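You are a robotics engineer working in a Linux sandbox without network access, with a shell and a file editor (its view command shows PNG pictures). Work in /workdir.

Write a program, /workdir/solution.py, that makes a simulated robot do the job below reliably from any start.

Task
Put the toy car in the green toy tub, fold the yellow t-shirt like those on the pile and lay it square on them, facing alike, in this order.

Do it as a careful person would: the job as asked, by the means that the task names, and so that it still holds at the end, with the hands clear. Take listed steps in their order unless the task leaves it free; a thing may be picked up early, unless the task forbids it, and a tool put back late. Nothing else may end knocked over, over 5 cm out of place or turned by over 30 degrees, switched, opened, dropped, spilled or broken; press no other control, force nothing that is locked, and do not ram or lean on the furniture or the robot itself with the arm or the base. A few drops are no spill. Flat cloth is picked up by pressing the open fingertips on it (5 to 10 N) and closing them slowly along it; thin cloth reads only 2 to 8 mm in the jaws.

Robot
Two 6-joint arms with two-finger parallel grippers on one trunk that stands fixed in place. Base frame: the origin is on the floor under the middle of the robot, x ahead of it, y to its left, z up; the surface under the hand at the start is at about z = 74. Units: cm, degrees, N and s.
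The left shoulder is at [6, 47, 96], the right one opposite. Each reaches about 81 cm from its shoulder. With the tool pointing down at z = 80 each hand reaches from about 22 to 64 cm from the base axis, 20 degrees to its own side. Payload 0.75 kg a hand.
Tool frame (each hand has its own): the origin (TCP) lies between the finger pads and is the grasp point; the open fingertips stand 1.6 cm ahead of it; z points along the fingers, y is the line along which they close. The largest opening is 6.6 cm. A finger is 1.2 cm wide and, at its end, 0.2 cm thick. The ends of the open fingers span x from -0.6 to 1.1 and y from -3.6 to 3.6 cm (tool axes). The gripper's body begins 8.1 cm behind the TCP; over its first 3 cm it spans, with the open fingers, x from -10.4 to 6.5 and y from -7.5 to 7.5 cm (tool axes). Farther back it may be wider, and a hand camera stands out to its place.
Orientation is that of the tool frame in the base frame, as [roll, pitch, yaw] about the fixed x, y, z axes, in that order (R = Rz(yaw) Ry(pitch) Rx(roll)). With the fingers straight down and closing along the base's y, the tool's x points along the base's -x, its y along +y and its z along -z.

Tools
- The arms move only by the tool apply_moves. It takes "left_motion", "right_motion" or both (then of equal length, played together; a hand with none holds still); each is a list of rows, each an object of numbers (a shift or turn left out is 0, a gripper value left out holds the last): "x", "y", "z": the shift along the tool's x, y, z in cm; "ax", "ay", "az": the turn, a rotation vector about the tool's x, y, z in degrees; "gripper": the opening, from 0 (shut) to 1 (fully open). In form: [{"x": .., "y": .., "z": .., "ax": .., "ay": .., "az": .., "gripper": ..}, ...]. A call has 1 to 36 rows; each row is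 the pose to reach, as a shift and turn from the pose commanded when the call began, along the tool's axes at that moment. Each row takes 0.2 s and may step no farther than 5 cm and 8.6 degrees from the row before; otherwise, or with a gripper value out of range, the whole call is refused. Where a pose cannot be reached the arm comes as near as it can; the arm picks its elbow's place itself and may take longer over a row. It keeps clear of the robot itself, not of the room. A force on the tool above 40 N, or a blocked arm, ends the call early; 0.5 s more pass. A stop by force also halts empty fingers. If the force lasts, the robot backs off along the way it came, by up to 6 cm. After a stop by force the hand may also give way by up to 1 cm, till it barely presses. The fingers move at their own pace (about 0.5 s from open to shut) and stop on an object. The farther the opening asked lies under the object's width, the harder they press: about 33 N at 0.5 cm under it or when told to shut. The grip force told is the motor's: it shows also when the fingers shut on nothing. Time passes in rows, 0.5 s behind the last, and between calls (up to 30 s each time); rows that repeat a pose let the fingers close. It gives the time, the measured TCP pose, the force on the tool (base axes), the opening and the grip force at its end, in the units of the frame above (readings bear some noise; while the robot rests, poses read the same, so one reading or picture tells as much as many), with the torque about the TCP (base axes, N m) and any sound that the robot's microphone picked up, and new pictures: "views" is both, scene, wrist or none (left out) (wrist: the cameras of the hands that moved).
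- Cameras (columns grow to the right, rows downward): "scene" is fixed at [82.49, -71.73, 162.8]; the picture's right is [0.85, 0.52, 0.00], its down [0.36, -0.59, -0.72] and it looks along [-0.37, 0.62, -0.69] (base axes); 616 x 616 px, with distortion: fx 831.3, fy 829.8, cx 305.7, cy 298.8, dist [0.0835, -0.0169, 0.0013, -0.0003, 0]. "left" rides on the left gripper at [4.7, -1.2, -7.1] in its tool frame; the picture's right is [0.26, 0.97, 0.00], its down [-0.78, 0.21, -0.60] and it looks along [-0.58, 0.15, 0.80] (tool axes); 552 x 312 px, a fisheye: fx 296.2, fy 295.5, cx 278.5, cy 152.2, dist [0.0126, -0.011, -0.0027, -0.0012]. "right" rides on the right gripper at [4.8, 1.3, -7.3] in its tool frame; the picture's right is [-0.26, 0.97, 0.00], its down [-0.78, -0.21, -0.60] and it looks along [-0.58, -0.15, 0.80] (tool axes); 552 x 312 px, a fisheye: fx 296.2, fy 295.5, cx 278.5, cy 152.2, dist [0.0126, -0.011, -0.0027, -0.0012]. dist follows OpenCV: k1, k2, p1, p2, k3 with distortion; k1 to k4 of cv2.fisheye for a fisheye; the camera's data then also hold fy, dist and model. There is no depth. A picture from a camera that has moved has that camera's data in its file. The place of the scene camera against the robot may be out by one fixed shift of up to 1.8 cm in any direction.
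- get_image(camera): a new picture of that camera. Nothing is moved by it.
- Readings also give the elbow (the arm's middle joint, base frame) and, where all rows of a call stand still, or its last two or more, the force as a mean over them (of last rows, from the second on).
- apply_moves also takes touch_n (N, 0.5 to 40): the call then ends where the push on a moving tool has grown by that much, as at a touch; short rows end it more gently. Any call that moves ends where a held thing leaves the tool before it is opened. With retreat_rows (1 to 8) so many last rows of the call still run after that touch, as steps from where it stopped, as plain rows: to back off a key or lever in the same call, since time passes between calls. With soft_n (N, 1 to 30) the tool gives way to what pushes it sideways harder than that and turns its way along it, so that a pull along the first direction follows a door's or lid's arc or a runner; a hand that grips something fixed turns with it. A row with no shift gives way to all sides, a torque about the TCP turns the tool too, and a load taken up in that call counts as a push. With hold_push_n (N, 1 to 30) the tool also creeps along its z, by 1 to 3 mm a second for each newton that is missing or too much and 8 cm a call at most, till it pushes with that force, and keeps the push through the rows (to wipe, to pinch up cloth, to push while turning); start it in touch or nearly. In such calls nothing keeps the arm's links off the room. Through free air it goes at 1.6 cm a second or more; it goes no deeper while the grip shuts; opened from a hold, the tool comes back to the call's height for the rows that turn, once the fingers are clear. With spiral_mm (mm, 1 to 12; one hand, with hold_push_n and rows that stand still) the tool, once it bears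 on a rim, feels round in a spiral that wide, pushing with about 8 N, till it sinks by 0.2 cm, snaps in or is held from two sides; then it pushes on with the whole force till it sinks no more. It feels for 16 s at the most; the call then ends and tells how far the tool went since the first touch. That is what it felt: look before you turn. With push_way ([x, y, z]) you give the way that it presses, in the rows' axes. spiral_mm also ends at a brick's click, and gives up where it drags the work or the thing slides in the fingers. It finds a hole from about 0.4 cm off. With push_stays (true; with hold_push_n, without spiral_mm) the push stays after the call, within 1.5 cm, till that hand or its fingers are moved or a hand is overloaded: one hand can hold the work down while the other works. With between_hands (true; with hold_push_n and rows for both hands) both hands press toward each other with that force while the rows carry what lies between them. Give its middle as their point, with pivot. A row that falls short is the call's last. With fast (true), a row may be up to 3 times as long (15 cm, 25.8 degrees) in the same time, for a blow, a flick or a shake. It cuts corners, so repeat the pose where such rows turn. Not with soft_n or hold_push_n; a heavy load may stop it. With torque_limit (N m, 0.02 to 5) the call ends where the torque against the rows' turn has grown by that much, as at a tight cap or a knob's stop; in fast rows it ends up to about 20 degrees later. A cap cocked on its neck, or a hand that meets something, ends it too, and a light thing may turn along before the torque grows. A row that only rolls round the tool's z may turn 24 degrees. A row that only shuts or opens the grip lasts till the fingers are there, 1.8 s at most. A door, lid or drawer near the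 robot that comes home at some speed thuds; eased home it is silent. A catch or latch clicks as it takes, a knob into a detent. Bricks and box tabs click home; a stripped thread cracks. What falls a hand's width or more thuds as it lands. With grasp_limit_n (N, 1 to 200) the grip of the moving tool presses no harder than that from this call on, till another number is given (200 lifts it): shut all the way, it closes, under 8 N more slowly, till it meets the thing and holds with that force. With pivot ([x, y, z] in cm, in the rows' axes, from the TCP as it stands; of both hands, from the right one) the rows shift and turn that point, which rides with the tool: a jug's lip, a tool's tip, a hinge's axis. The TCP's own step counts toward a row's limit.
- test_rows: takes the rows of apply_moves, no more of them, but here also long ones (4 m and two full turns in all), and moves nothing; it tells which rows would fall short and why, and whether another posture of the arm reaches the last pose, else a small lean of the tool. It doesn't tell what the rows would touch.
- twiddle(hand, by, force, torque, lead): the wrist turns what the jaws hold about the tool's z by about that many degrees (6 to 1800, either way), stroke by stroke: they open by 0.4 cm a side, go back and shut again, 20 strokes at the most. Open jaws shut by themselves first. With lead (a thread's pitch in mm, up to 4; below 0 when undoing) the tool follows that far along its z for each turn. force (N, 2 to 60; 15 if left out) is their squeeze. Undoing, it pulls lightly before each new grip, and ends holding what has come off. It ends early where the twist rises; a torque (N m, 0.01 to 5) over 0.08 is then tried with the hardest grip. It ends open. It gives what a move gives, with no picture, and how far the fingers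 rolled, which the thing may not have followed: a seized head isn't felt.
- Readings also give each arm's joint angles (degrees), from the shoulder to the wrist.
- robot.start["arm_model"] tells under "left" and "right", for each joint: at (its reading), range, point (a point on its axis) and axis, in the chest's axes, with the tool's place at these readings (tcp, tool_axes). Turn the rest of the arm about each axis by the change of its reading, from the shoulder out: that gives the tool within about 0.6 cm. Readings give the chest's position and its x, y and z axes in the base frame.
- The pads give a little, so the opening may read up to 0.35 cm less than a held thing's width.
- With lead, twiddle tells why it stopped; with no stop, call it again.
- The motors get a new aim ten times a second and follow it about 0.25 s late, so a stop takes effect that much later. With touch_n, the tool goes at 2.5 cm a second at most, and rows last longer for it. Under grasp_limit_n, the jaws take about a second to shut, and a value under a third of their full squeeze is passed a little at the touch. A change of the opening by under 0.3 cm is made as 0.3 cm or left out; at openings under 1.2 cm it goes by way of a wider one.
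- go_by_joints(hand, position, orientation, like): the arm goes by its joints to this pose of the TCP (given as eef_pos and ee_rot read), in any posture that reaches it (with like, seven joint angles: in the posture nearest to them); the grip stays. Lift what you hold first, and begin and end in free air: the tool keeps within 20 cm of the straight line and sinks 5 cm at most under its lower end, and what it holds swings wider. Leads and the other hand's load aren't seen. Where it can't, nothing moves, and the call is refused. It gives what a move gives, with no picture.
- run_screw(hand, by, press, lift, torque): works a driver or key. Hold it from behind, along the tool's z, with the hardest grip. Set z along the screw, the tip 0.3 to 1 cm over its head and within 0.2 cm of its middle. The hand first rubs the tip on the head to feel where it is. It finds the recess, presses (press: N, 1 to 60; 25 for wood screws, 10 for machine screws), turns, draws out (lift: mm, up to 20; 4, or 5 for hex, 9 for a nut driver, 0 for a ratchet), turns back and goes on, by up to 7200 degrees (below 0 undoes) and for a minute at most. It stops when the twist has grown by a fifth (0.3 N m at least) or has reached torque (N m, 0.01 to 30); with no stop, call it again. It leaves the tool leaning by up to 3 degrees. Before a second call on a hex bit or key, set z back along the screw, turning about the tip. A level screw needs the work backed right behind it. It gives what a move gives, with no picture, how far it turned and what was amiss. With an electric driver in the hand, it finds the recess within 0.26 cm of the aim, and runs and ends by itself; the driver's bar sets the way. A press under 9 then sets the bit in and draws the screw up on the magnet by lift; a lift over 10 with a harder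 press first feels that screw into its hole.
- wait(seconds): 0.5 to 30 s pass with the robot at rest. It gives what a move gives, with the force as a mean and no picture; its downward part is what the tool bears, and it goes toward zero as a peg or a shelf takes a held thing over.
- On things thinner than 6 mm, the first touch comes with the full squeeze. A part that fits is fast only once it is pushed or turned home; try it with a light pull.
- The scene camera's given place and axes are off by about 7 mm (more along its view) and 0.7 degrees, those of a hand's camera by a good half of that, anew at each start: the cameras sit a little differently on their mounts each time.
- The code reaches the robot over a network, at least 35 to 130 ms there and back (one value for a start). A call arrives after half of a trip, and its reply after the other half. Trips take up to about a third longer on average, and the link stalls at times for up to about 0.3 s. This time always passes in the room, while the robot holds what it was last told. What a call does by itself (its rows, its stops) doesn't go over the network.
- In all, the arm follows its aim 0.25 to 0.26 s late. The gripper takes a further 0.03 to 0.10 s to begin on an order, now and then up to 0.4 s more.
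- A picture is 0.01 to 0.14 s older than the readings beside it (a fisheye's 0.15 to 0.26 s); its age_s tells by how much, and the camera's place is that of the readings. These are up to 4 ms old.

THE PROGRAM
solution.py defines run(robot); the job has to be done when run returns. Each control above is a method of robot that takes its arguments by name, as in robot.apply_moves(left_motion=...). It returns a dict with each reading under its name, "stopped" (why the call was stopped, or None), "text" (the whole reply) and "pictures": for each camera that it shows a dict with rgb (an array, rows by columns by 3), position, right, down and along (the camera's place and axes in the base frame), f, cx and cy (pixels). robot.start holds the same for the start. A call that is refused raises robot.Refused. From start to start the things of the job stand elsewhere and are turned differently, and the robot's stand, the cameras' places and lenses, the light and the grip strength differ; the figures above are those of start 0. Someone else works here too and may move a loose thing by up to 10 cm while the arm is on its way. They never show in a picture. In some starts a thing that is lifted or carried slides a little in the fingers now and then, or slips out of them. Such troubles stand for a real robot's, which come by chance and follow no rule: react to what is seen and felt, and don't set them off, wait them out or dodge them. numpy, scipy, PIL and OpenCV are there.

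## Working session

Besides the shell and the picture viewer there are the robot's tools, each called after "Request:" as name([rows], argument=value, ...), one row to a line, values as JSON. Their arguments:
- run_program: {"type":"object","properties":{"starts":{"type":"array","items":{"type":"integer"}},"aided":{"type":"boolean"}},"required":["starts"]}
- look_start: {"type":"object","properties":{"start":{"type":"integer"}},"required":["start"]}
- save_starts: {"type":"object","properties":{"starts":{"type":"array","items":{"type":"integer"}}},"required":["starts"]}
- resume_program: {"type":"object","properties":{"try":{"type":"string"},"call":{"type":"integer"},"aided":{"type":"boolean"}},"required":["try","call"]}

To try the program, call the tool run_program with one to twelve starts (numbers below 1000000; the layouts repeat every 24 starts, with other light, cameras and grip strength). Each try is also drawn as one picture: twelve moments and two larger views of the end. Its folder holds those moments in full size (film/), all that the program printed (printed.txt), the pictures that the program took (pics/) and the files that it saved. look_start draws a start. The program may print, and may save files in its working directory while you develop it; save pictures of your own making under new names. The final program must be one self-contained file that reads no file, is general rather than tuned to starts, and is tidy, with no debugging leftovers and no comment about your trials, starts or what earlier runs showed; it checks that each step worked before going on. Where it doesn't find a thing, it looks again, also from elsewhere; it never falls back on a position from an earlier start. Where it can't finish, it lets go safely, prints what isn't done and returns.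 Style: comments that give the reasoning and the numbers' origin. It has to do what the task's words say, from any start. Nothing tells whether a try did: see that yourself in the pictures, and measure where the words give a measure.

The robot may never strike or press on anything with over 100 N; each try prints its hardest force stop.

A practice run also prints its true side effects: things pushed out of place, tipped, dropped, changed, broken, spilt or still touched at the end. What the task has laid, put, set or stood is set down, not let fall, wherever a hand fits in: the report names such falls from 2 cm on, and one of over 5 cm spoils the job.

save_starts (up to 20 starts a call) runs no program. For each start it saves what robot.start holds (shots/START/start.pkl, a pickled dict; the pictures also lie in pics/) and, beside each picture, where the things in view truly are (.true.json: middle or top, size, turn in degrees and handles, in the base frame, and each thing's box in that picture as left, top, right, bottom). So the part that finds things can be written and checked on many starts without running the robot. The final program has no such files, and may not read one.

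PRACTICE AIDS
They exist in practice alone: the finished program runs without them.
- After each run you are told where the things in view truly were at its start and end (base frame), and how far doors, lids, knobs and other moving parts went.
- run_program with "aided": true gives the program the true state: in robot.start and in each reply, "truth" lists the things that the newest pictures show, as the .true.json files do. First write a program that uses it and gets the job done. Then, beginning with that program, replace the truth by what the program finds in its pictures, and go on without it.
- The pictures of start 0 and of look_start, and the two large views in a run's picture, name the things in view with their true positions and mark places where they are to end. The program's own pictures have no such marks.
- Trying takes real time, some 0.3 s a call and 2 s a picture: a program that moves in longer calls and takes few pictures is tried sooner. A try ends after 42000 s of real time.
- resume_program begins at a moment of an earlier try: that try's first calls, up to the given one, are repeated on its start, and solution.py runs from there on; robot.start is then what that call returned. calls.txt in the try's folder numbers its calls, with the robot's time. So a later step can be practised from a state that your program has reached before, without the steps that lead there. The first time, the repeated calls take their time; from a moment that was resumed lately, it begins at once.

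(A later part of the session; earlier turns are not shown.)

View /workdir/dev/m0.jpg

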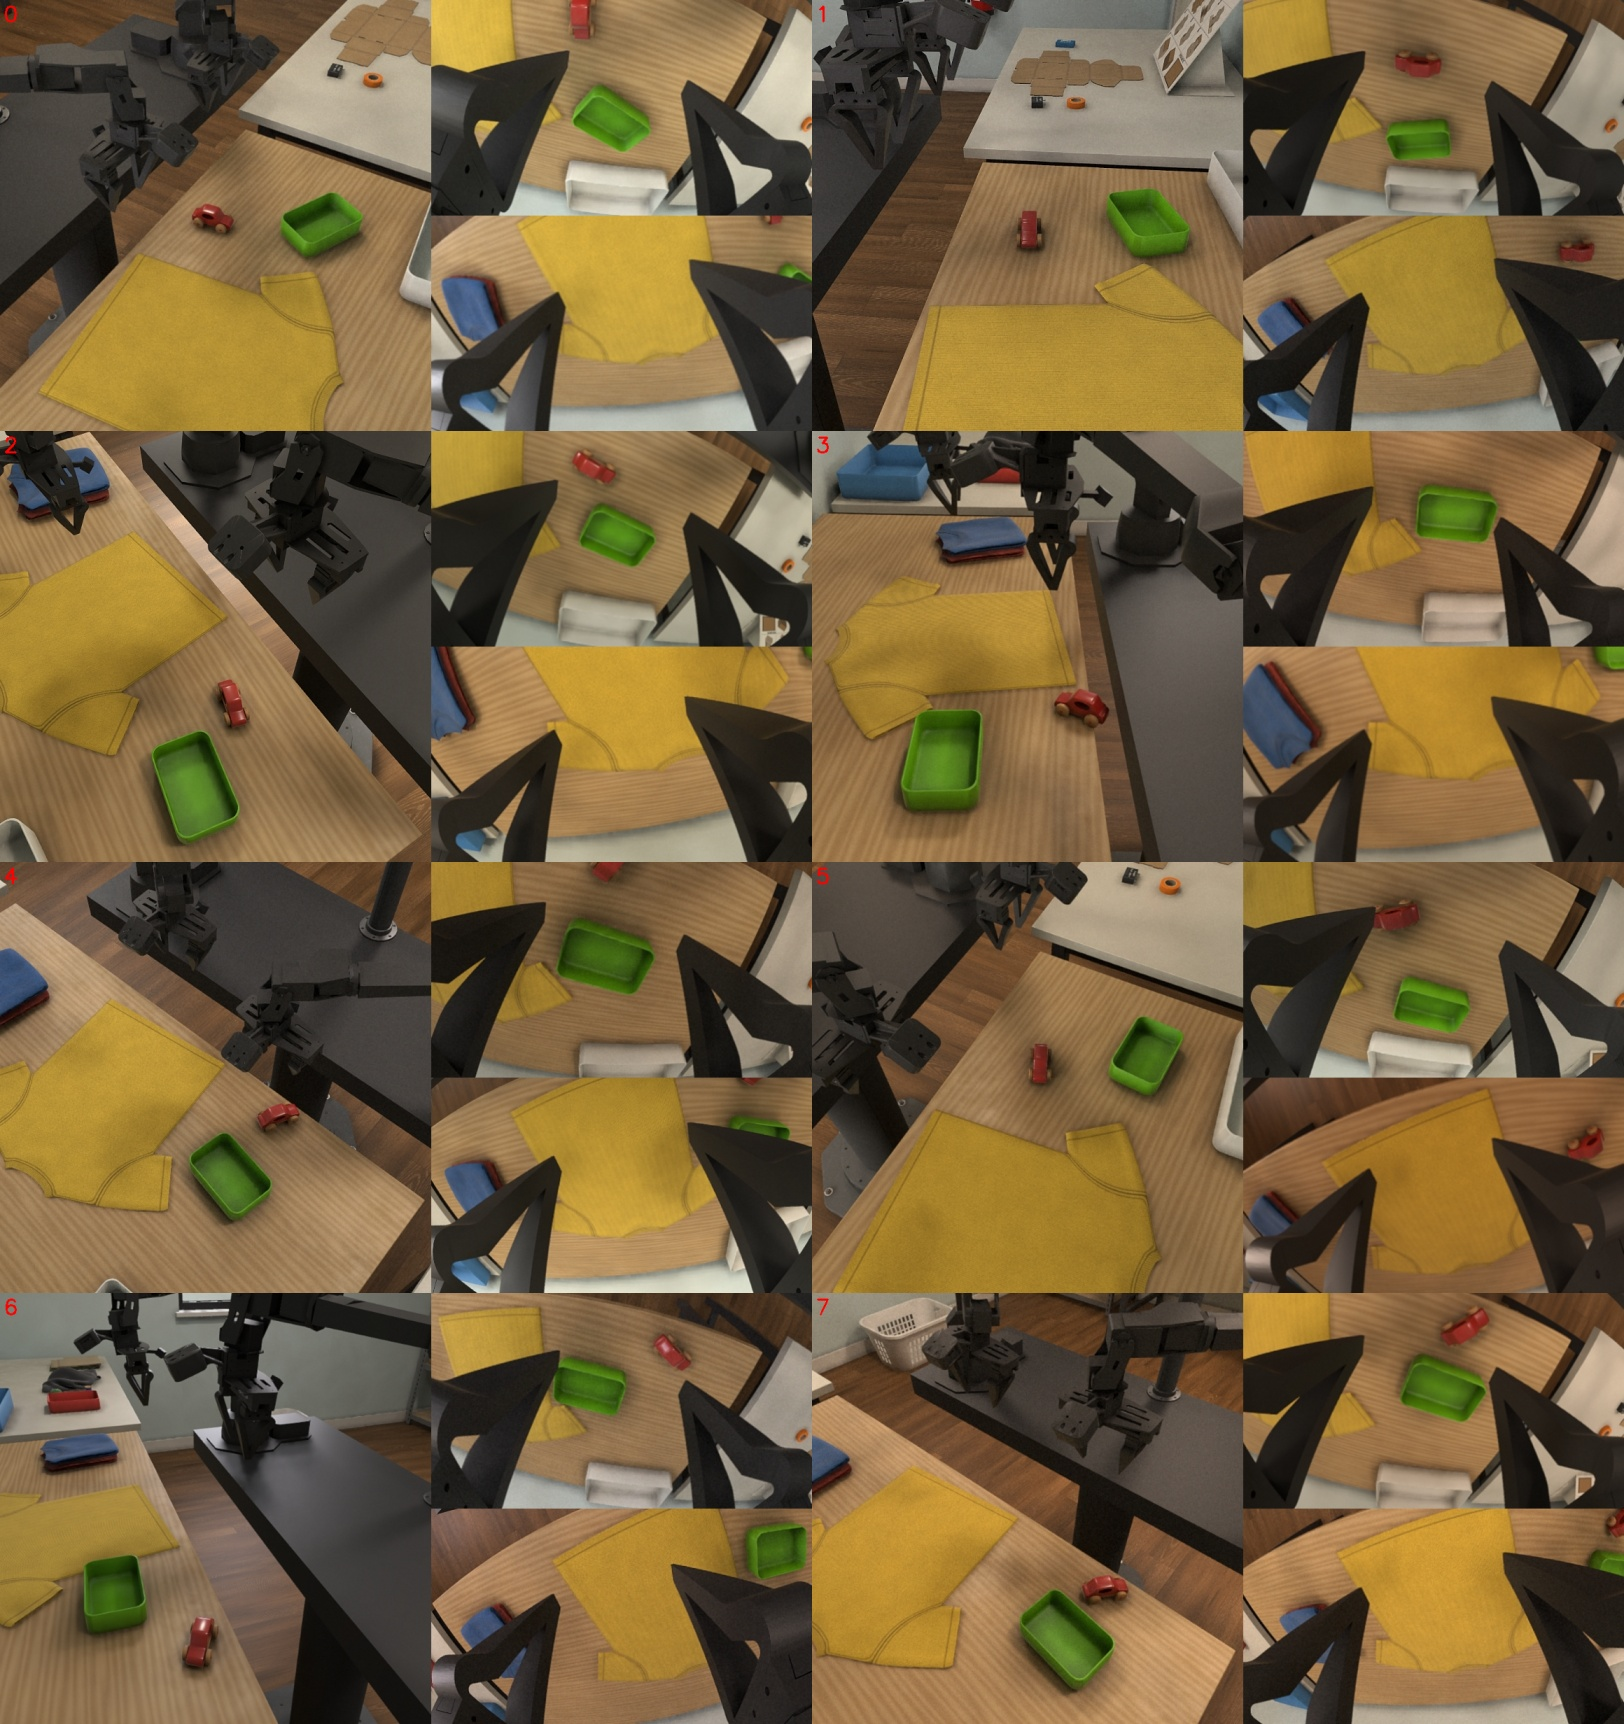

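View /workdir/dev/m1.jpg

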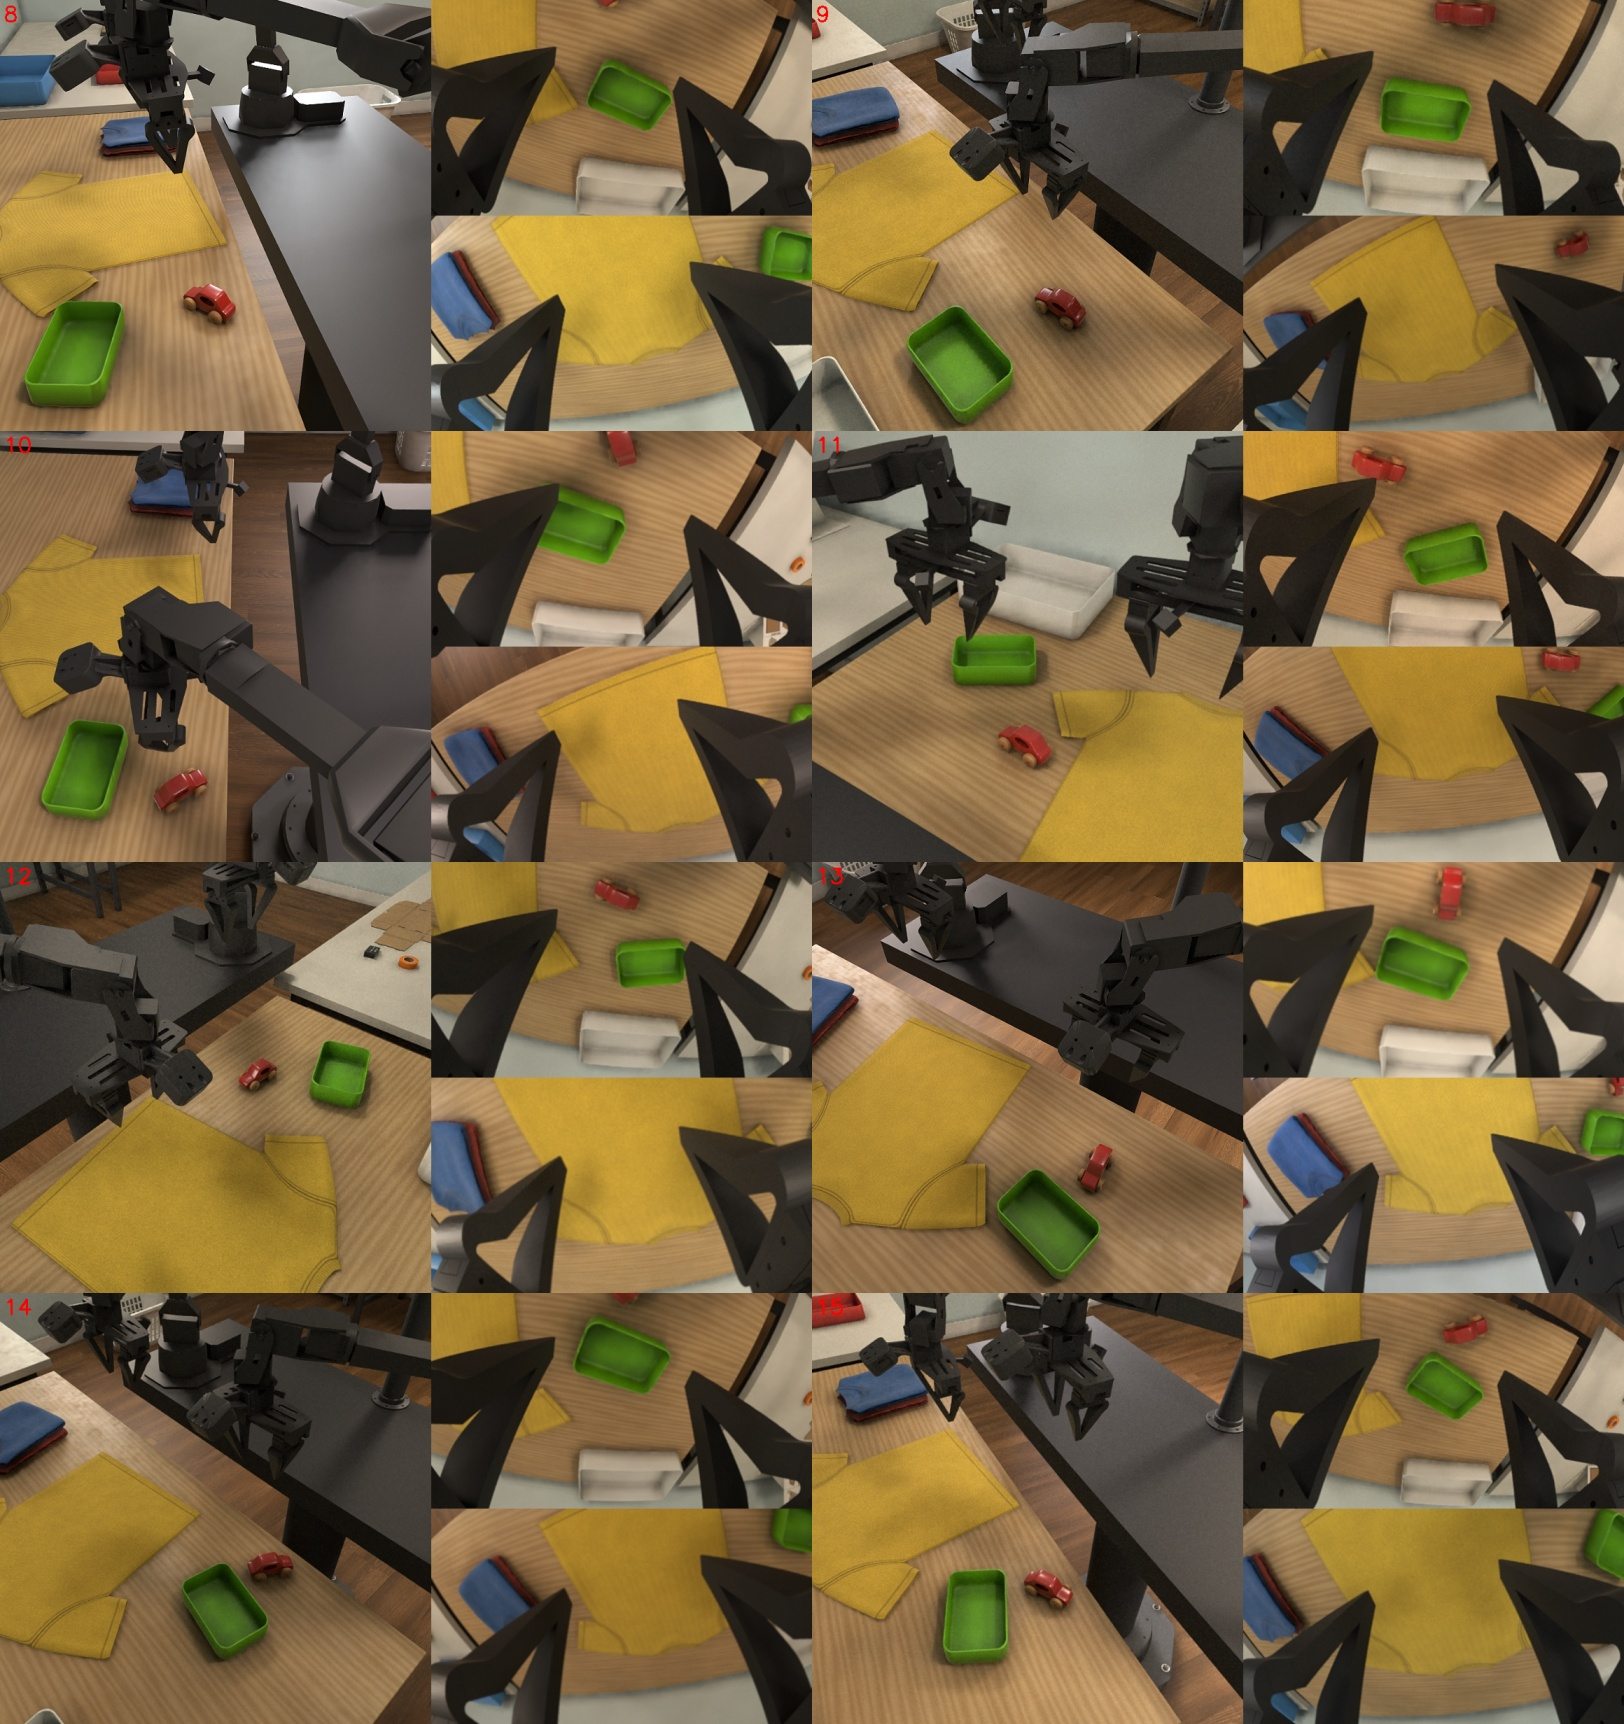

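View /workdir/dev/m2.jpg

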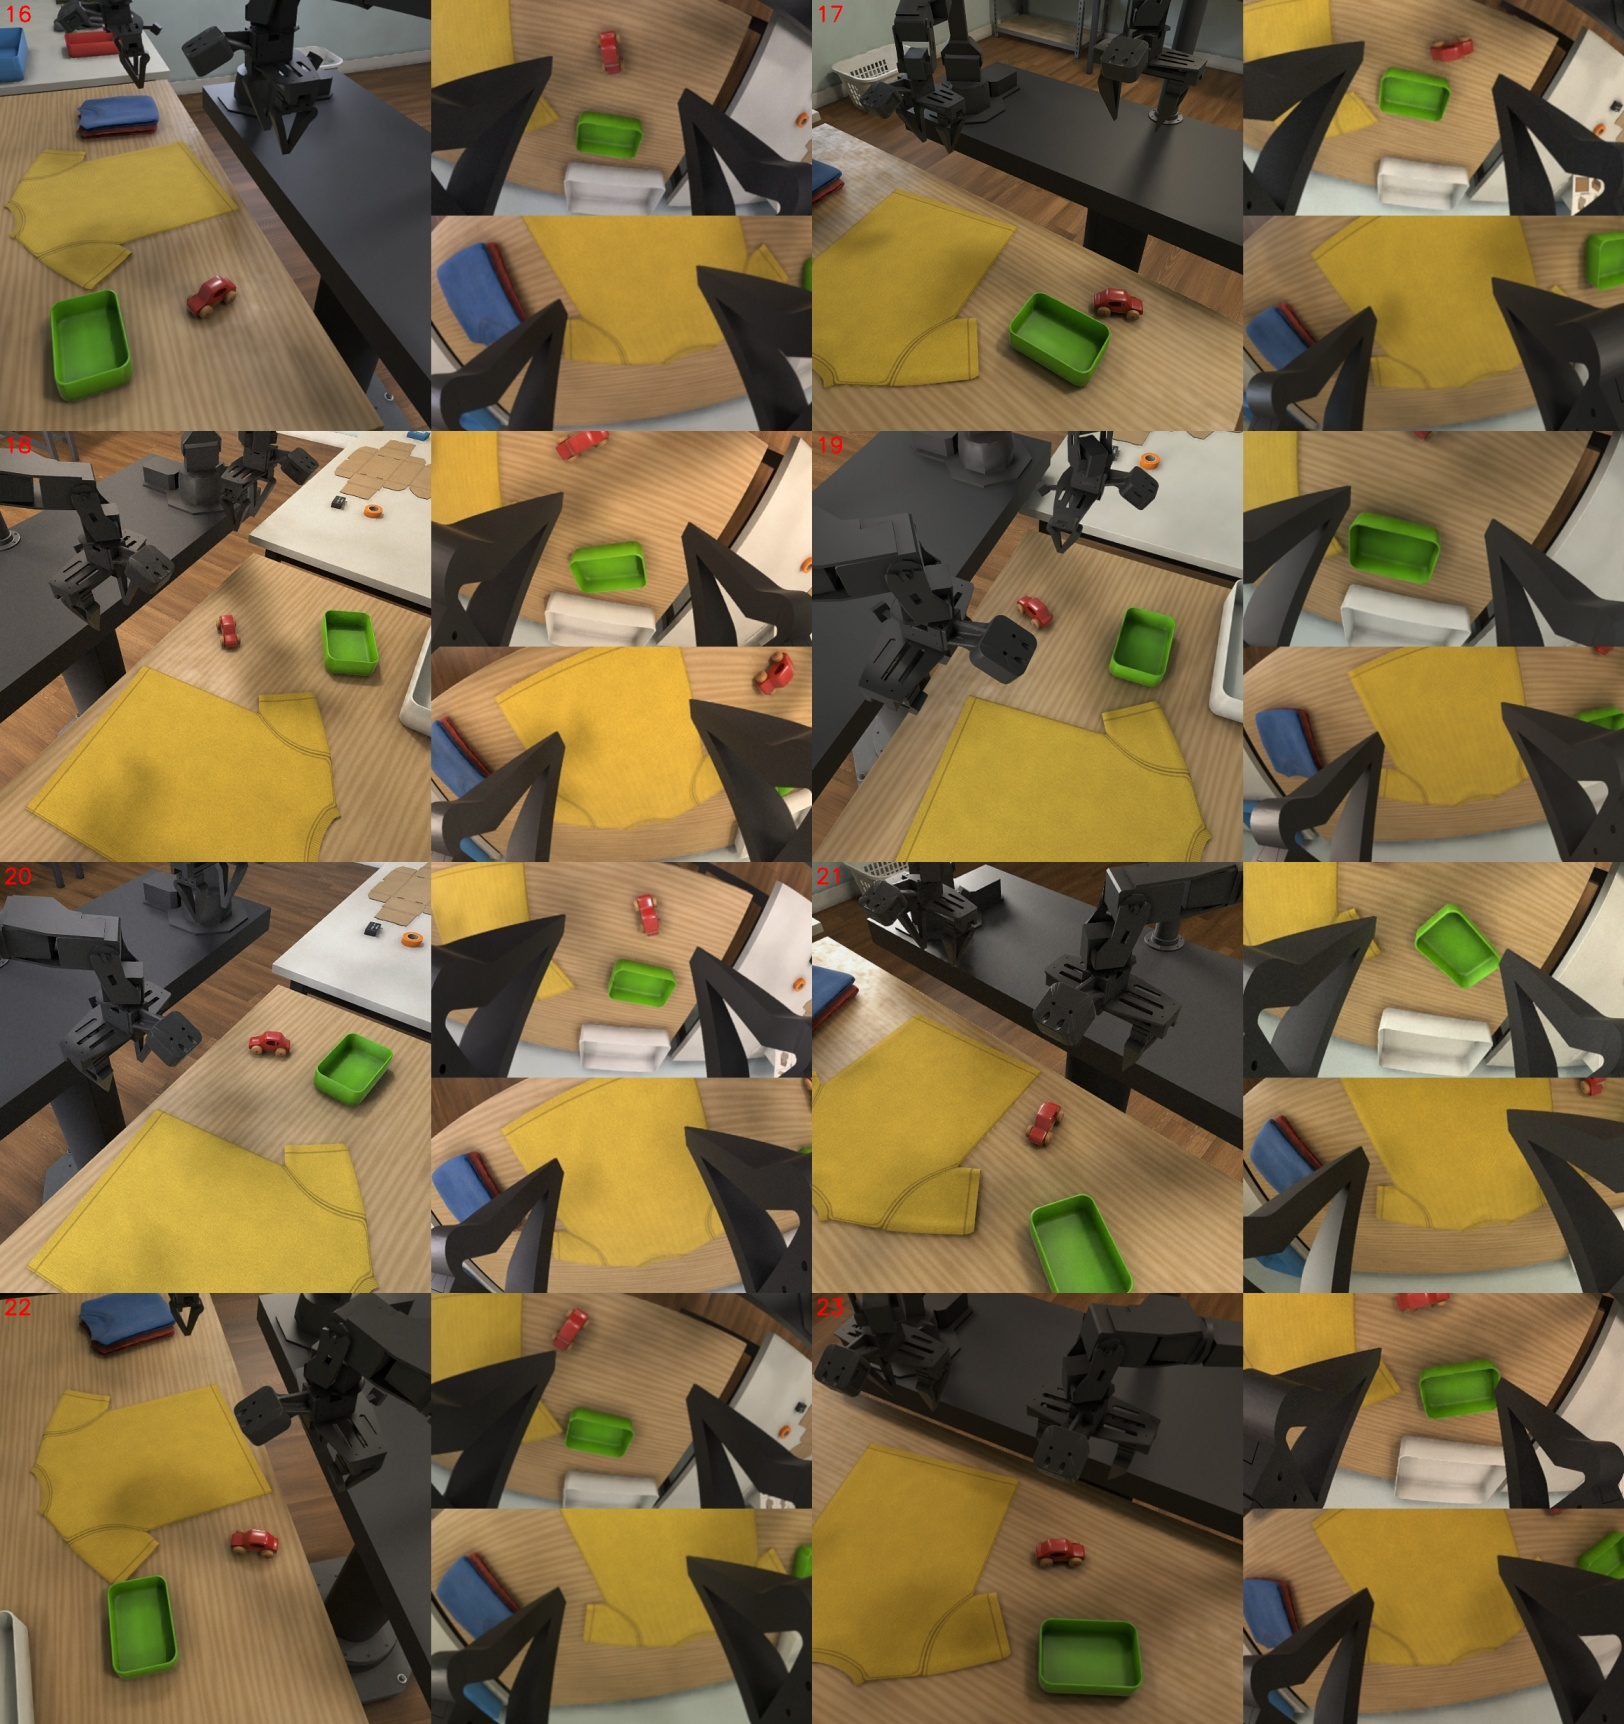

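Request:
look_start(start=3)

```text
time: 0.0
left_eef_pos: [28.83, 2.19, 103.98]
left_ee_rot: [178.8, -0.6, 179.7]
left_force: [0.2, 0.4, -0.5]
left_moment: [-0.02, 0.02, 0.01]
left_opening: 6.61
left_grasp_force: 0.1
left_joint angles: [63.0, 33.2, 0.0, 45.0, 0.0, 103.1, 62.7]
left_elbow: [15.72, 27.89, 117.81]
right_eef_pos: [45.35, -29.0, 100.08]
right_ee_rot: [-179.4, -1.2, -179.9]
right_force: [0.2, 0.3, 1.0]
right_moment: [0.01, 0.0, -0.01]
right_opening: 6.61
right_grasp_force: 0.1
right_joint angles: [24.6, 15.8, 0.0, 80.3, 0.0, 85.2, 24.4]
right_elbow: [18.61, -41.19, 123.2]
chest position: [0.01, 0.01, 96.0]
chest axes: [[1.0, 0.0, 0.0], [0.0, 1.0, 0.0], [0.0, 0.0, 1.0]]
pictures: runs/003_start3/pics/000_scene.png, runs/003_start3/pics/000_right.png, runs/003_start3/pics/000_left.png
```

View /workdir/runs/003_start3/pics/000_scene.png

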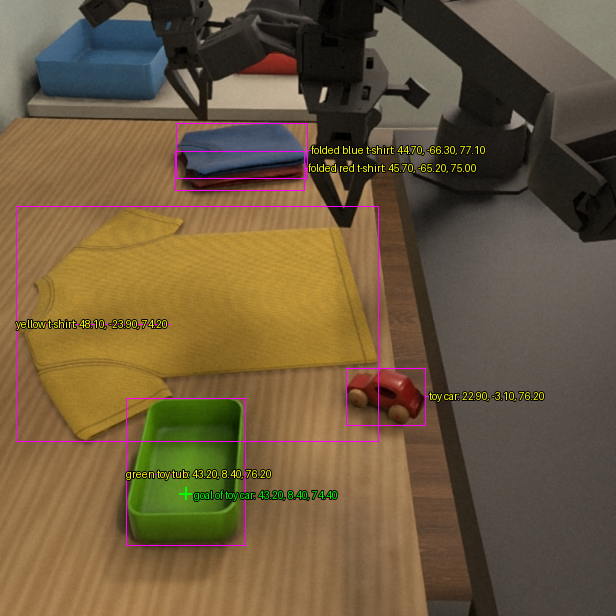

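```bash
cd /workdir
cat > dev/lib0.py <<'E'
import numpy as np, cv2, pickle, time
from scipy.spatial.transform import Rotation as Rot
def unit(v):
    v=np.asarray(v,float); return v/np.linalg.norm(v)
def rpy(a): return Rot.from_euler('xyz',a,degrees=True).as_matrix()
def rot(axis,deg): return Rot.from_rotvec(unit(axis)*np.radians(deg)).as_matrix()
DOWN=np.diag([-1.,1,-1])
def tool(yaw=0,lean=0,toward=0):
    """yaw of the hand about the vertical; fingers lean by `lean` so that they point toward azimuth `toward`"""
    t=np.radians(toward)
    return rot([np.sin(t),-np.cos(t),0],lean)@rot([0,0,1],yaw)@DOWN
LOG=[]
class Bot:
    def __init__(s,robot):
        s.r=robot; s.last=robot.start; s.cmd={}
        for h in('left','right'): s.cmd[h]=s.pose(h)
        s.n=0
    def pose(s,h): return np.array(s.last[h+'_eef_pos'],float),rpy(s.last[h+'_ee_rot'])
    def rows(s,h,path):
        p0,R0=s.cmd[h]; out=[]
        for p,R,g in path:
            d=R0.T@(p-p0); a=np.degrees(Rot.from_matrix(R0.T@R).as_rotvec())
            r=dict(x=d[0],y=d[1],z=d[2],ax=a[0],ay=a[1],az=a[2])
            if g is not None: r['gripper']=g
            out.append({k:float(v) for k,v in r.items()})
        return out
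    def line(s,a,b,g=None,step=4.,turn=8.,n=None):
        (p0,R0),(p1,R1)=a,b; p1=np.asarray(p1,float)
        rv=Rot.from_matrix(R0.T@R1).as_rotvec()
        if n is None: n=int(max(1,np.ceil(np.linalg.norm(p1-p0)/step),np.ceil(np.degrees(np.linalg.norm(rv))/turn)))
        return [(p0+(p1-p0)*k/n,R0@Rot.from_rotvec(rv*k/n).as_matrix(),g) for k in range(1,n+1)]
    def play(s,paths,tag='',**kw):
        n=max(len(p) for p in paths.values())
        paths={h:p+[p[-1]]*(n-len(p)) for h,p in paths.items()}
        views=kw.pop('views',None)
        for i in range(0,n,36):
            a={h+'_motion':s.rows(h,p[i:i+36]) for h,p in paths.items()}
            if views and i+36>=n: a['views']=views
            s.last=s.r.apply_moves(**a,**kw); s.n+=1
            for h,p in paths.items(): s.cmd[h]=p[i:i+36][-1][:2]
            LOG.append(dict(tag=tag,cmd=dict(s.cmd),rep=s.last))
            for h in paths:
                L=s.last
                print(s.n,tag,h,'t',L['time'],'cmd',np.round(s.cmd[h][0],1),'pos',L[h+'_eef_pos'],'F',L[h+'_force'],'op',L[h+'_opening'],L[h+'_grasp_force'],'q',L[h+'_joint angles'],L['stopped'] or '')
            if s.last['stopped']: break
        return s.last
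    def go(s,h,p,R=None,g=None,step=4.,turn=8.,tag='',n=None,hold=0,**kw):
        if R is None: R=s.cmd[h][1]
        path=s.line(s.cmd[h],(p,R),g,step,turn,n)
        return s.play({h:path+[path[-1]]*hold},tag,**kw)
    def resync(s,h,off=(0,0,0)):
        p,R=s.pose(h); s.cmd[h]=(p+off,s.cmd[h][1])
    def pic(s,c,tag=''):
        r=s.r.get_image(camera=c); s.n+=1
        LOG.append(dict(tag=tag,cmd=dict(s.cmd),rep=r,last=s.last)); return r
def save():
    pickle.dump(LOG,open('log.pkl','wb'))
E
cat > dev/e1.py <<'E'
def run(robot):
    b=Bot(robot); T={t['name']:t for t in robot.start['truth']} if isinstance(robot.start['truth'],list) else robot.start['truth']
    print(robot.start['truth'])
    t0=time.time()
    for h in b.cmd: b.cmd[h]=(b.cmd[h][0]+[0,0,0],DOWN)
    r=b.go('right',[42,-64,100],tool(0,-25,0),views='both',hold=2); print(r['text']); print(r['truth'])
    r=b.go('right',[46,-64,92],tool(0,-25,0),views='wrist',hold=2)
    r=b.go('right',[50,-64,85],tool(0,-10,0),views='wrist',hold=2)
    r=b.go('right',[30,-64,88],tool(0,10,0),views='wrist',hold=2)
    r=b.go('right',[40,-45,90],tool(90,20,-90),views='wrist',hold=2)
    r=b.go('right',[45,-24,110],tool(0,-20,0),views='wrist',hold=2)
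    r=b.go('right',[60,-22,85],tool(0,0,0),views='wrist',hold=2)
    print('real',time.time()-t0)
    # pinch at the right hem corner
    r=b.go('right',[32,-39,80],tool(0,0,0),views='wrist',hold=2)
    r=b.go('right',[32,-39,73],tool(0,0,0),step=.5,touch_n=5,views='wrist'); print(r['text'])
    b.resync('right')
    c=b.cmd['right']
    r=b.play({'right':[(c[0],c[1],1.)]*5+[(c[0],c[1],g) for g in np.linspace(1,0,12)]+[(c[0],c[1],0.)]*3},hold_push_n=7,views='both'); print(r['text'])
    b.resync('right')
    r=b.go('right',[32,-39,80],step=1,views='both')
    r=b.go('right',[32,-36,88],step=2,views='both'); print(r['truth'])
    r=b.go('right',[32,-28,80],step=2,views='both')
    r=b.go('right',[32,-28,80],g=1,views='both',hold=3)
    r=b.go('right',[32,-28,100],views='both'); print(r['truth'])
    print('real',time.time()-t0)
    save()
E
cat dev/lib0.py dev/e1.py > solution.py
```

```text
(no output)
```

Request:
run_program(starts=[3], aided=true)

```text
start 3: the program ran to its end; ended at 36 s after 15 calls; force stops 1, the hardest at 40 N; side effects: none; picture: runs/004_start3/film.png
truly, at the start (base frame, cm): toy car middle [22.9, -3.1, 76.2], turned -28.0 degrees; toy tub top [43.2, 8.4, 74.4], turned -88.0 degrees; yellow t-shirt middle [48.1, -23.9, 74.2], its own corners (two of the hem, then the upper outer ends) [[27.2, -43.3, 74.2], [23.1, -10.2, 74.2], [56.4, 2.5, 74.3], [62.6, -47.6, 74.3]], the middle of its top edge [68.2, -21.5, 74.2], 100% lying open; green toy tub middle [43.2, 8.4, 76.2], turned -88.0 degrees; folded blue t-shirt middle [44.7, -66.3, 77.1], turned -72.0 degrees; folded red t-shirt middle [45.7, -65.2, 75.0], turned -75.0 degrees
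truly, at the end (base frame, cm): toy car middle [22.9, -3.1, 76.2], turned -28.0 degrees; toy tub top [43.2, 8.4, 74.4], turned -88.0 degrees; yellow t-shirt middle [47.5, -25.3, 74.2], its own corners (two of the hem, then the upper outer ends) [[26.8, -44.6, 74.2], [22.3, -12.3, 74.2], [55.4, 1.3, 74.2], [62.0, -48.8, 74.2]], the middle of its top edge [67.5, -22.6, 74.2], 100% lying open; green toy tub middle [43.2, 8.4, 76.2], turned -88.0 degrees; folded blue t-shirt middle [44.7, -66.3, 77.1], turned -72.0 degrees
dest at 40 N
11  right t 29.0 cmd [ 32. -39.  80.] pos [31.12, -40.7, 79.22] F [6.6, 0.3, -4.5] op 0.0 25.1 q [13.3, 6.9, 0.0, 142.9, 2.1, 26.6, -0.5] 
12  right t 30.6 cmd [ 32. -36.  88.] pos [29.36, -38.27, 86.75] F [-0.2, -1.8, -5.4] op 0.0 24.7 q [20.1, -8.5, 0.0, 140.0, 0.6, 45.7, 7.7] 
[{'name': 'toy car', 'centre': [22.9, -3.1, 76.2], 'size': [8.8, 4.3, 4.3], 'yaw': -28.0, 'tilt': 0, 'foot_top_z': [74.0, 78.3]}, {'name': 'toy tub', 'top': [43.2, 8.4, 74.4], 'size': [14.4, 9.4], 'yaw': -88.0}, {'name': 'yellow t-shirt', 'centre': [47.5, -25.3, 74.2], 'corners': [[22.3, -12.3, 74.2], [26.8, -44.6, 74.2], [62.0, -48.8, 74.2], [55.4, 1.3, 74.2]], 'top_z': 74.7, 'own_corners': [[26.8, -44.6, 74.2], [22.3, -12.3, 74.2], [55.4, 1.3, 74.2], [62.0, -48.8, 74.2]], 'lies_open': 1.0, 'neck': [67.5, -22.6, 74.2]}, {'name': 'green toy tub', 'centre': [43.2, 8.4, 76.2], 'size': [15.0, 10.0, 4.5], 'yaw': -88.0, 'tilt': 0, 'foot_top_z': [74.0, 78.5]}, {'name': 'folded blue t-shirt', 'centre': [44.7, -66.3, 77.1], 'size': [18.9, 22.9, 2.1], 'yaw': -72.0, 'tilt': 0, 'foot_top_z': [76.1, 78.2]}, {'name': 'folded red t-shirt', 'centre': [45.7, -65.2, 75.0], 'size': [18.9, 22.9, 2.1], 'yaw': -75.0, 'tilt': 0, 'foot_top_z': [73.8, 76.2]}]
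13  right t 32.4 cmd [ 32. -28.  80.] pos [28.4, -30.29, 79.64] F [-5.3, -5.8, 1.5] op 0.0 25.9 q [37.4, 8.8, 0.0, 138.2, -1.9, 29.7, 26.9] 
14  right t 34.2 cmd [ 32. -28.  80.] pos [28.4, -30.05, 79.62] F [-6.0, -2.5, 1.1] op 6.58 0.0 q [37.6, 8.9, 0.0, 138.0, -1.5, 29.6, 27.0] 
15  right t 35.9 cmd [ 32. -28. 100.] pos [27.15, -30.55, 98.74] F [0.5, -1.8, -6.1] op 6.58 0.2 q [38.6, -17.0, 0.0, 122.0, -1.0, 72.5, 26.9] 
[{'name': 'toy car', 'centre': [22.9, -3.1, 76.2], 'size': [8.8, 4.3, 4.3], 'yaw': -28.0, 'tilt': 0, 'foot_top_z': [74.0, 78.3]}, {'name': 'toy tub', 'top': [43.2, 8.4, 74.4], 'size': [14.4, 9.4], 'yaw': -88.0}, {'name': 'yellow t-shirt', 'centre': [47.5, -25.3, 74.2], 'corners': [[22.3, -12.3, 74.2], [26.8, -44.6, 74.2], [62.0, -48.8, 74.2], [55.4, 1.3, 74.2]], 'top_z': 74.7, 'own_corners': [[26.8, -44.6, 74.2], [22.3, -12.3, 74.2], [55.4, 1.3, 74.2], [62.0, -48.8, 74.2]], 'lies_open': 1.0, 'neck': [67.5, -22.6, 74.2]}, {'name': 'green toy tub', 'centre': [43.2, 8.4, 76.2], 'size': [15.0, 10.0, 4.5], 'yaw': -88.0, 'tilt': 0, 'foot_top_z': [74.0, 78.5]}, {'name': 'folded blue t-shirt', 'centre': [44.7, -66.3, 77.1], 'size': [18.9, 22.9, 2.1], 'yaw': -72.0, 'tilt': 0, 'foot_top_z': [76.1, 78.2]}]
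real 82.89009237289429
```

```bash
cd /workdir; ls -R runs/004_start3 | head -70; grep -v "^\[{" runs/004_start3/printed.txt | cut -c1-250; cat runs/004_start3/calls.txt | cut -c1-200
```

```text
runs/004_start3:
calls.txt
film
film.png
log.pkl
pics
printed.txt
solution.py

runs/004_start3/film:
00_0s.png
01_3s.png
02_8s.png
03_15s.png
04_21s.png
05_27s.png
06_29s.png
07_31s.png
08_32s.png
09_34s.png
10_36s.png
11_36s.png

runs/004_start3/pics:
000_left.json
000_left.png
000_right.json
000_right.png
000_scene.json
000_scene.png
001_right.json
001_right.png
001_scene.json
001_scene.png
002_right.json
002_right.png
003_right.json
003_right.png
004_right.json
004_right.png
006_right.json
006_right.png
007_right.json
007_right.png
009_right.json
009_right.png
010_right.json
010_right.png
012_right.json
012_right.png
013_right.json
013_right.png
013_scene.json
013_scene.png
014_right.json
014_right.png
014_scene.json
014_scene.png
015_right.json
015_right.png
015_scene.json
015_scene.png
016_right.json
016_right.png
016_scene.json
016_scene.png
017_right.json
017_right.png
017_scene.json
017_scene.png
1  right t 2.8 cmd [ 42. -64. 100.] pos [41.51, -63.68, 100.1] F [-11.9, 4.8, -3.8] op 6.61 0.0 q [-20.8, 23.6, 0.0, 72.1, -9.1, 108.6, -21.8] 
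time: 2.8
left_eef_pos: [28.82, 2.15, 103.96]
left_ee_rot: [178.9, -0.6, 179.7]
left_force: [2.7, -5.1, 4.0]
left_mean force: [2.7, -5.19, 2.85]
left_moment: [0.1, -0.04, 0.04]
left_opening: 6.61
left_grasp_force: 0.1
left_joint angles: [63.0, 33.2, 0.0, 45.1, 0.1, 103.0, 62.7]
left_elbow: [15.72, 27.89, 117.81]
right_eef_pos: [41.51, -63.68, 100.1]
right_ee_rot: [179.6, -25.9, 180.0]
right_force: [-11.9, 4.8, -3.8]
right_mean force: [-11.18, 4.09, -3.37]
right_moment: [-0.05, -0.16, -0.1]
right_opening: 6.61
right_grasp_force: 0.0
right_joint angles: [-20.8, 23.6, 0.0, 72.1, -9.1, 108.6, -21.8]
right_elbow: [22.29, -53.2, 121.11]
right joints allow a turn about the tool's z of: [190.0, -150.0]
chest position: [0.01, 0.01, 96.0]
chest axes: [[1.0, 0.0, 0.0], [0.0, 1.0, 0.0], [0.0, 0.0, 1.0]]
2  right t 4.4 cmd [ 46. -64.  92.] pos [45.54, -64.01, 92.16] F [-12.6, 3.6, -0.8] op 6.61 0.0 q [-19.5, 35.2, 0.0, 68.4, -8.2, 101.4, -19.6] 
3  right t 6.0 cmd [ 50. -64.  85.] pos [50.04, -63.88, 85.41] F [2.4, -1.3, 3.4] op 6.61 0.1 q [-19.6, 37.0, 0.0, 75.1, -3.3, 77.9, -19.0] 
4  right t 8.2 cmd [ 30. -64.  88.] pos [30.37, -63.79, 88.12] F [7.0, -5.2, -0.5] op 6.61 0.0 q [-38.8, -4.4, 0.0, 132.5, 8.7, 45.6, -44.6] 
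5  right t 11.6 cmd [ 40. -45.  90.] pos [39.53, -45.07, 90.27] F [-5.4, -1.3, 0.4] op 6.61 0.1 q [14.6, 7.1, 0.0, 115.2, -21.2, 65.6, -65.0] 
6  right t 14.9 cmd [ 45. -24. 110.] pos [45.72, -26.59, 106.72] F [-17.1, -8.2, -9.9] op 6.61 0.0 q [25.2, 32.6, 0.0, 42.3, 5.1, 121.2, 14.9] stopped in row 12 (right hand): the force on the tool passed its limit at 40 N (the readings are from after
7  right t 17.5 cmd [ 60. -22.  85.] pos [61.71, -20.81, 84.59] F [-22.0, -10.7, 8.0] op 6.61 0.1 q [25.1, 67.7, 0.0, 17.3, 0.2, 90.3, 12.8] 
real 13.791255950927734
8  right t 20.5 cmd [ 32. -39.  80.] pos [37.57, -43.32, 75.83] F [7.0, 2.6, -4.8] op 6.61 0.0 q [5.6, 20.6, 0.0, 130.3, 3.7, 26.1, -9.9] 
9  right t 21.8 cmd [ 32. -39.  73.] pos [37.67, -43.32, 75.81] F [-2.3, -0.3, 0.1] op 6.58 0.1 q [5.6, 20.6, 0.0, 130.3, 3.8, 25.8, -9.9] stopped in row 3 (right hand): the force on the tool changed by as much as was asked; the commanded pose now li
time: 21.8
left_eef_pos: [28.81, 2.17, 103.95]
left_ee_rot: [178.9, -0.7, 179.7]
left_force: [0.1, 0.2, 0.1]
left_moment: [-0.01, -0.07, 0.04]
left_opening: 6.61
left_grasp_force: 0.0
left_joint angles: [63.0, 33.2, 0.0, 45.1, 0.1, 103.0, 62.7]
left_elbow: [15.69, 27.9, 117.91]
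right_eef_pos: [37.67, -43.32, 75.81]
right_ee_rot: [178.7, 3.5, -167.9]
right_force: [-2.3, -0.3, 0.1]
right_moment: [-0.08, -0.15, 0.05]
right_opening: 6.58
right_grasp_force: 0.1
right_joint angles: [5.6, 20.6, 0.0, 130.3, 3.8, 25.8, -9.9]
right_elbow: [22.08, -45.41, 122.0]
right joints allow a turn about the tool's z of: [180.0, -160.0]
chest position: [0.01, 0.02, 96.0]
chest axes: [[1.0, 0.0, 0.0], [0.0, 1.0, -0.0001], [0.0, 0.0001, 1.0]]
stops so far: 1, the hardest at 40 N
stopped in row 3 (right hand): the force on the tool changed by as much as was asked; the commanded pose now lies on the row's line, as far along as the tool got
10  right t 26.6 cmd [ 37.7 -43.3  75.8] pos [37.92, -43.17, 75.75] F [-1.5, 1.3, 11.5] op 0.0 24.9 q [5.9, 20.8, 0.0, 130.2, 3.7, 25.1, -9.6] 
time: 26.6
left_eef_pos: [28.81, 2.17, 103.96]
left_ee_rot: [178.9, -0.7, 179.7]
left_force: [-0.1, 0.0, 0.1]
left_mean force: [-0.42, 0.7, -0.51]
left_moment: [-0.03, -0.04, 0.02]
left_opening: 6.61
left_grasp_force: 0.1
left_joint angles: [63.0, 33.2, 0.0, 45.1, 0.2, 103.0, 62.7]
left_elbow: [15.69, 27.9, 117.91]
right_eef_pos: [37.92, -43.17, 75.75]
right_ee_rot: [178.9, 4.1, -167.9]
right_force: [-1.5, 1.3, 11.5]
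right_mean force: [-2.93, -1.08, 10.14]
right_moment: [0.0, 0.28, -0.04]
right_opening: 0.0
right_grasp_force: 24.9
right_joint angles: [5.9, 20.8, 0.0, 130.2, 3.7, 25.1, -9.6]
right_elbow: [22.19, -45.3, 121.91]
right joints allow a turn about the tool's z of: [180.0, -160.0]
chest position: [-0.01, 0.02, 96.0]
chest axes: [[1.0, 0.0, 0.0002], [0.0, 1.0, -0.0002], [-0.0002, 0.0002, 1.0]]
stops so far: 1, the hardest at 40 N
11  right t 29.0 cmd [ 32. -39.  80.] pos [31.12, -40.7, 79.22] F [6.6, 0.3, -4.5] op 0.0 25.1 q [13.3, 6.9, 0.0, 142.9, 2.1, 26.6, -0.5] 
12  right t 30.6 cmd [ 32. -36.  88.] pos [29.36, -38.27, 86.75] F [-0.2, -1.8, -5.4] op 0.0 24.7 q [20.1, -8.5, 0.0, 140.0, 0.6, 45.7, 7.7] 
13  right t 32.4 cmd [ 32. -28.  80.] pos [28.4, -30.29, 79.64] F [-5.3, -5.8, 1.5] op 0.0 25.9 q [37.4, 8.8, 0.0, 138.2, -1.9, 29.7, 26.9] 
14  right t 34.2 cmd [ 32. -28.  80.] pos [28.4, -30.05, 79.62] F [-6.0, -2.5, 1.1] op 6.58 0.0 q [37.6, 8.9, 0.0, 138.0, -1.5, 29.6, 27.0] 
15  right t 35.9 cmd [ 32. -28. 100.] pos [27.15, -30.55, 98.74] F [0.5, -1.8, -6.1] op 6.58 0.2 q [38.6, -17.0, 0.0, 122.0, -1.0, 72.5, 26.9] 
real 82.89009237289429
1 2.8 s apply_moves
2 4.4 s apply_moves
3 6.0 s apply_moves
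4 8.2 s apply_moves
5 11.6 s apply_moves
6 14.9 s apply_moves
7 17.5 s apply_moves
8 20.5 s apply_moves
9 21.8 s apply_moves
10 26.6 s apply_moves
11 29.0 s apply_moves
12 30.6 s apply_moves
13 32.4 s apply_moves
14 34.2 s apply_moves
15 35.9 s apply_moves
```

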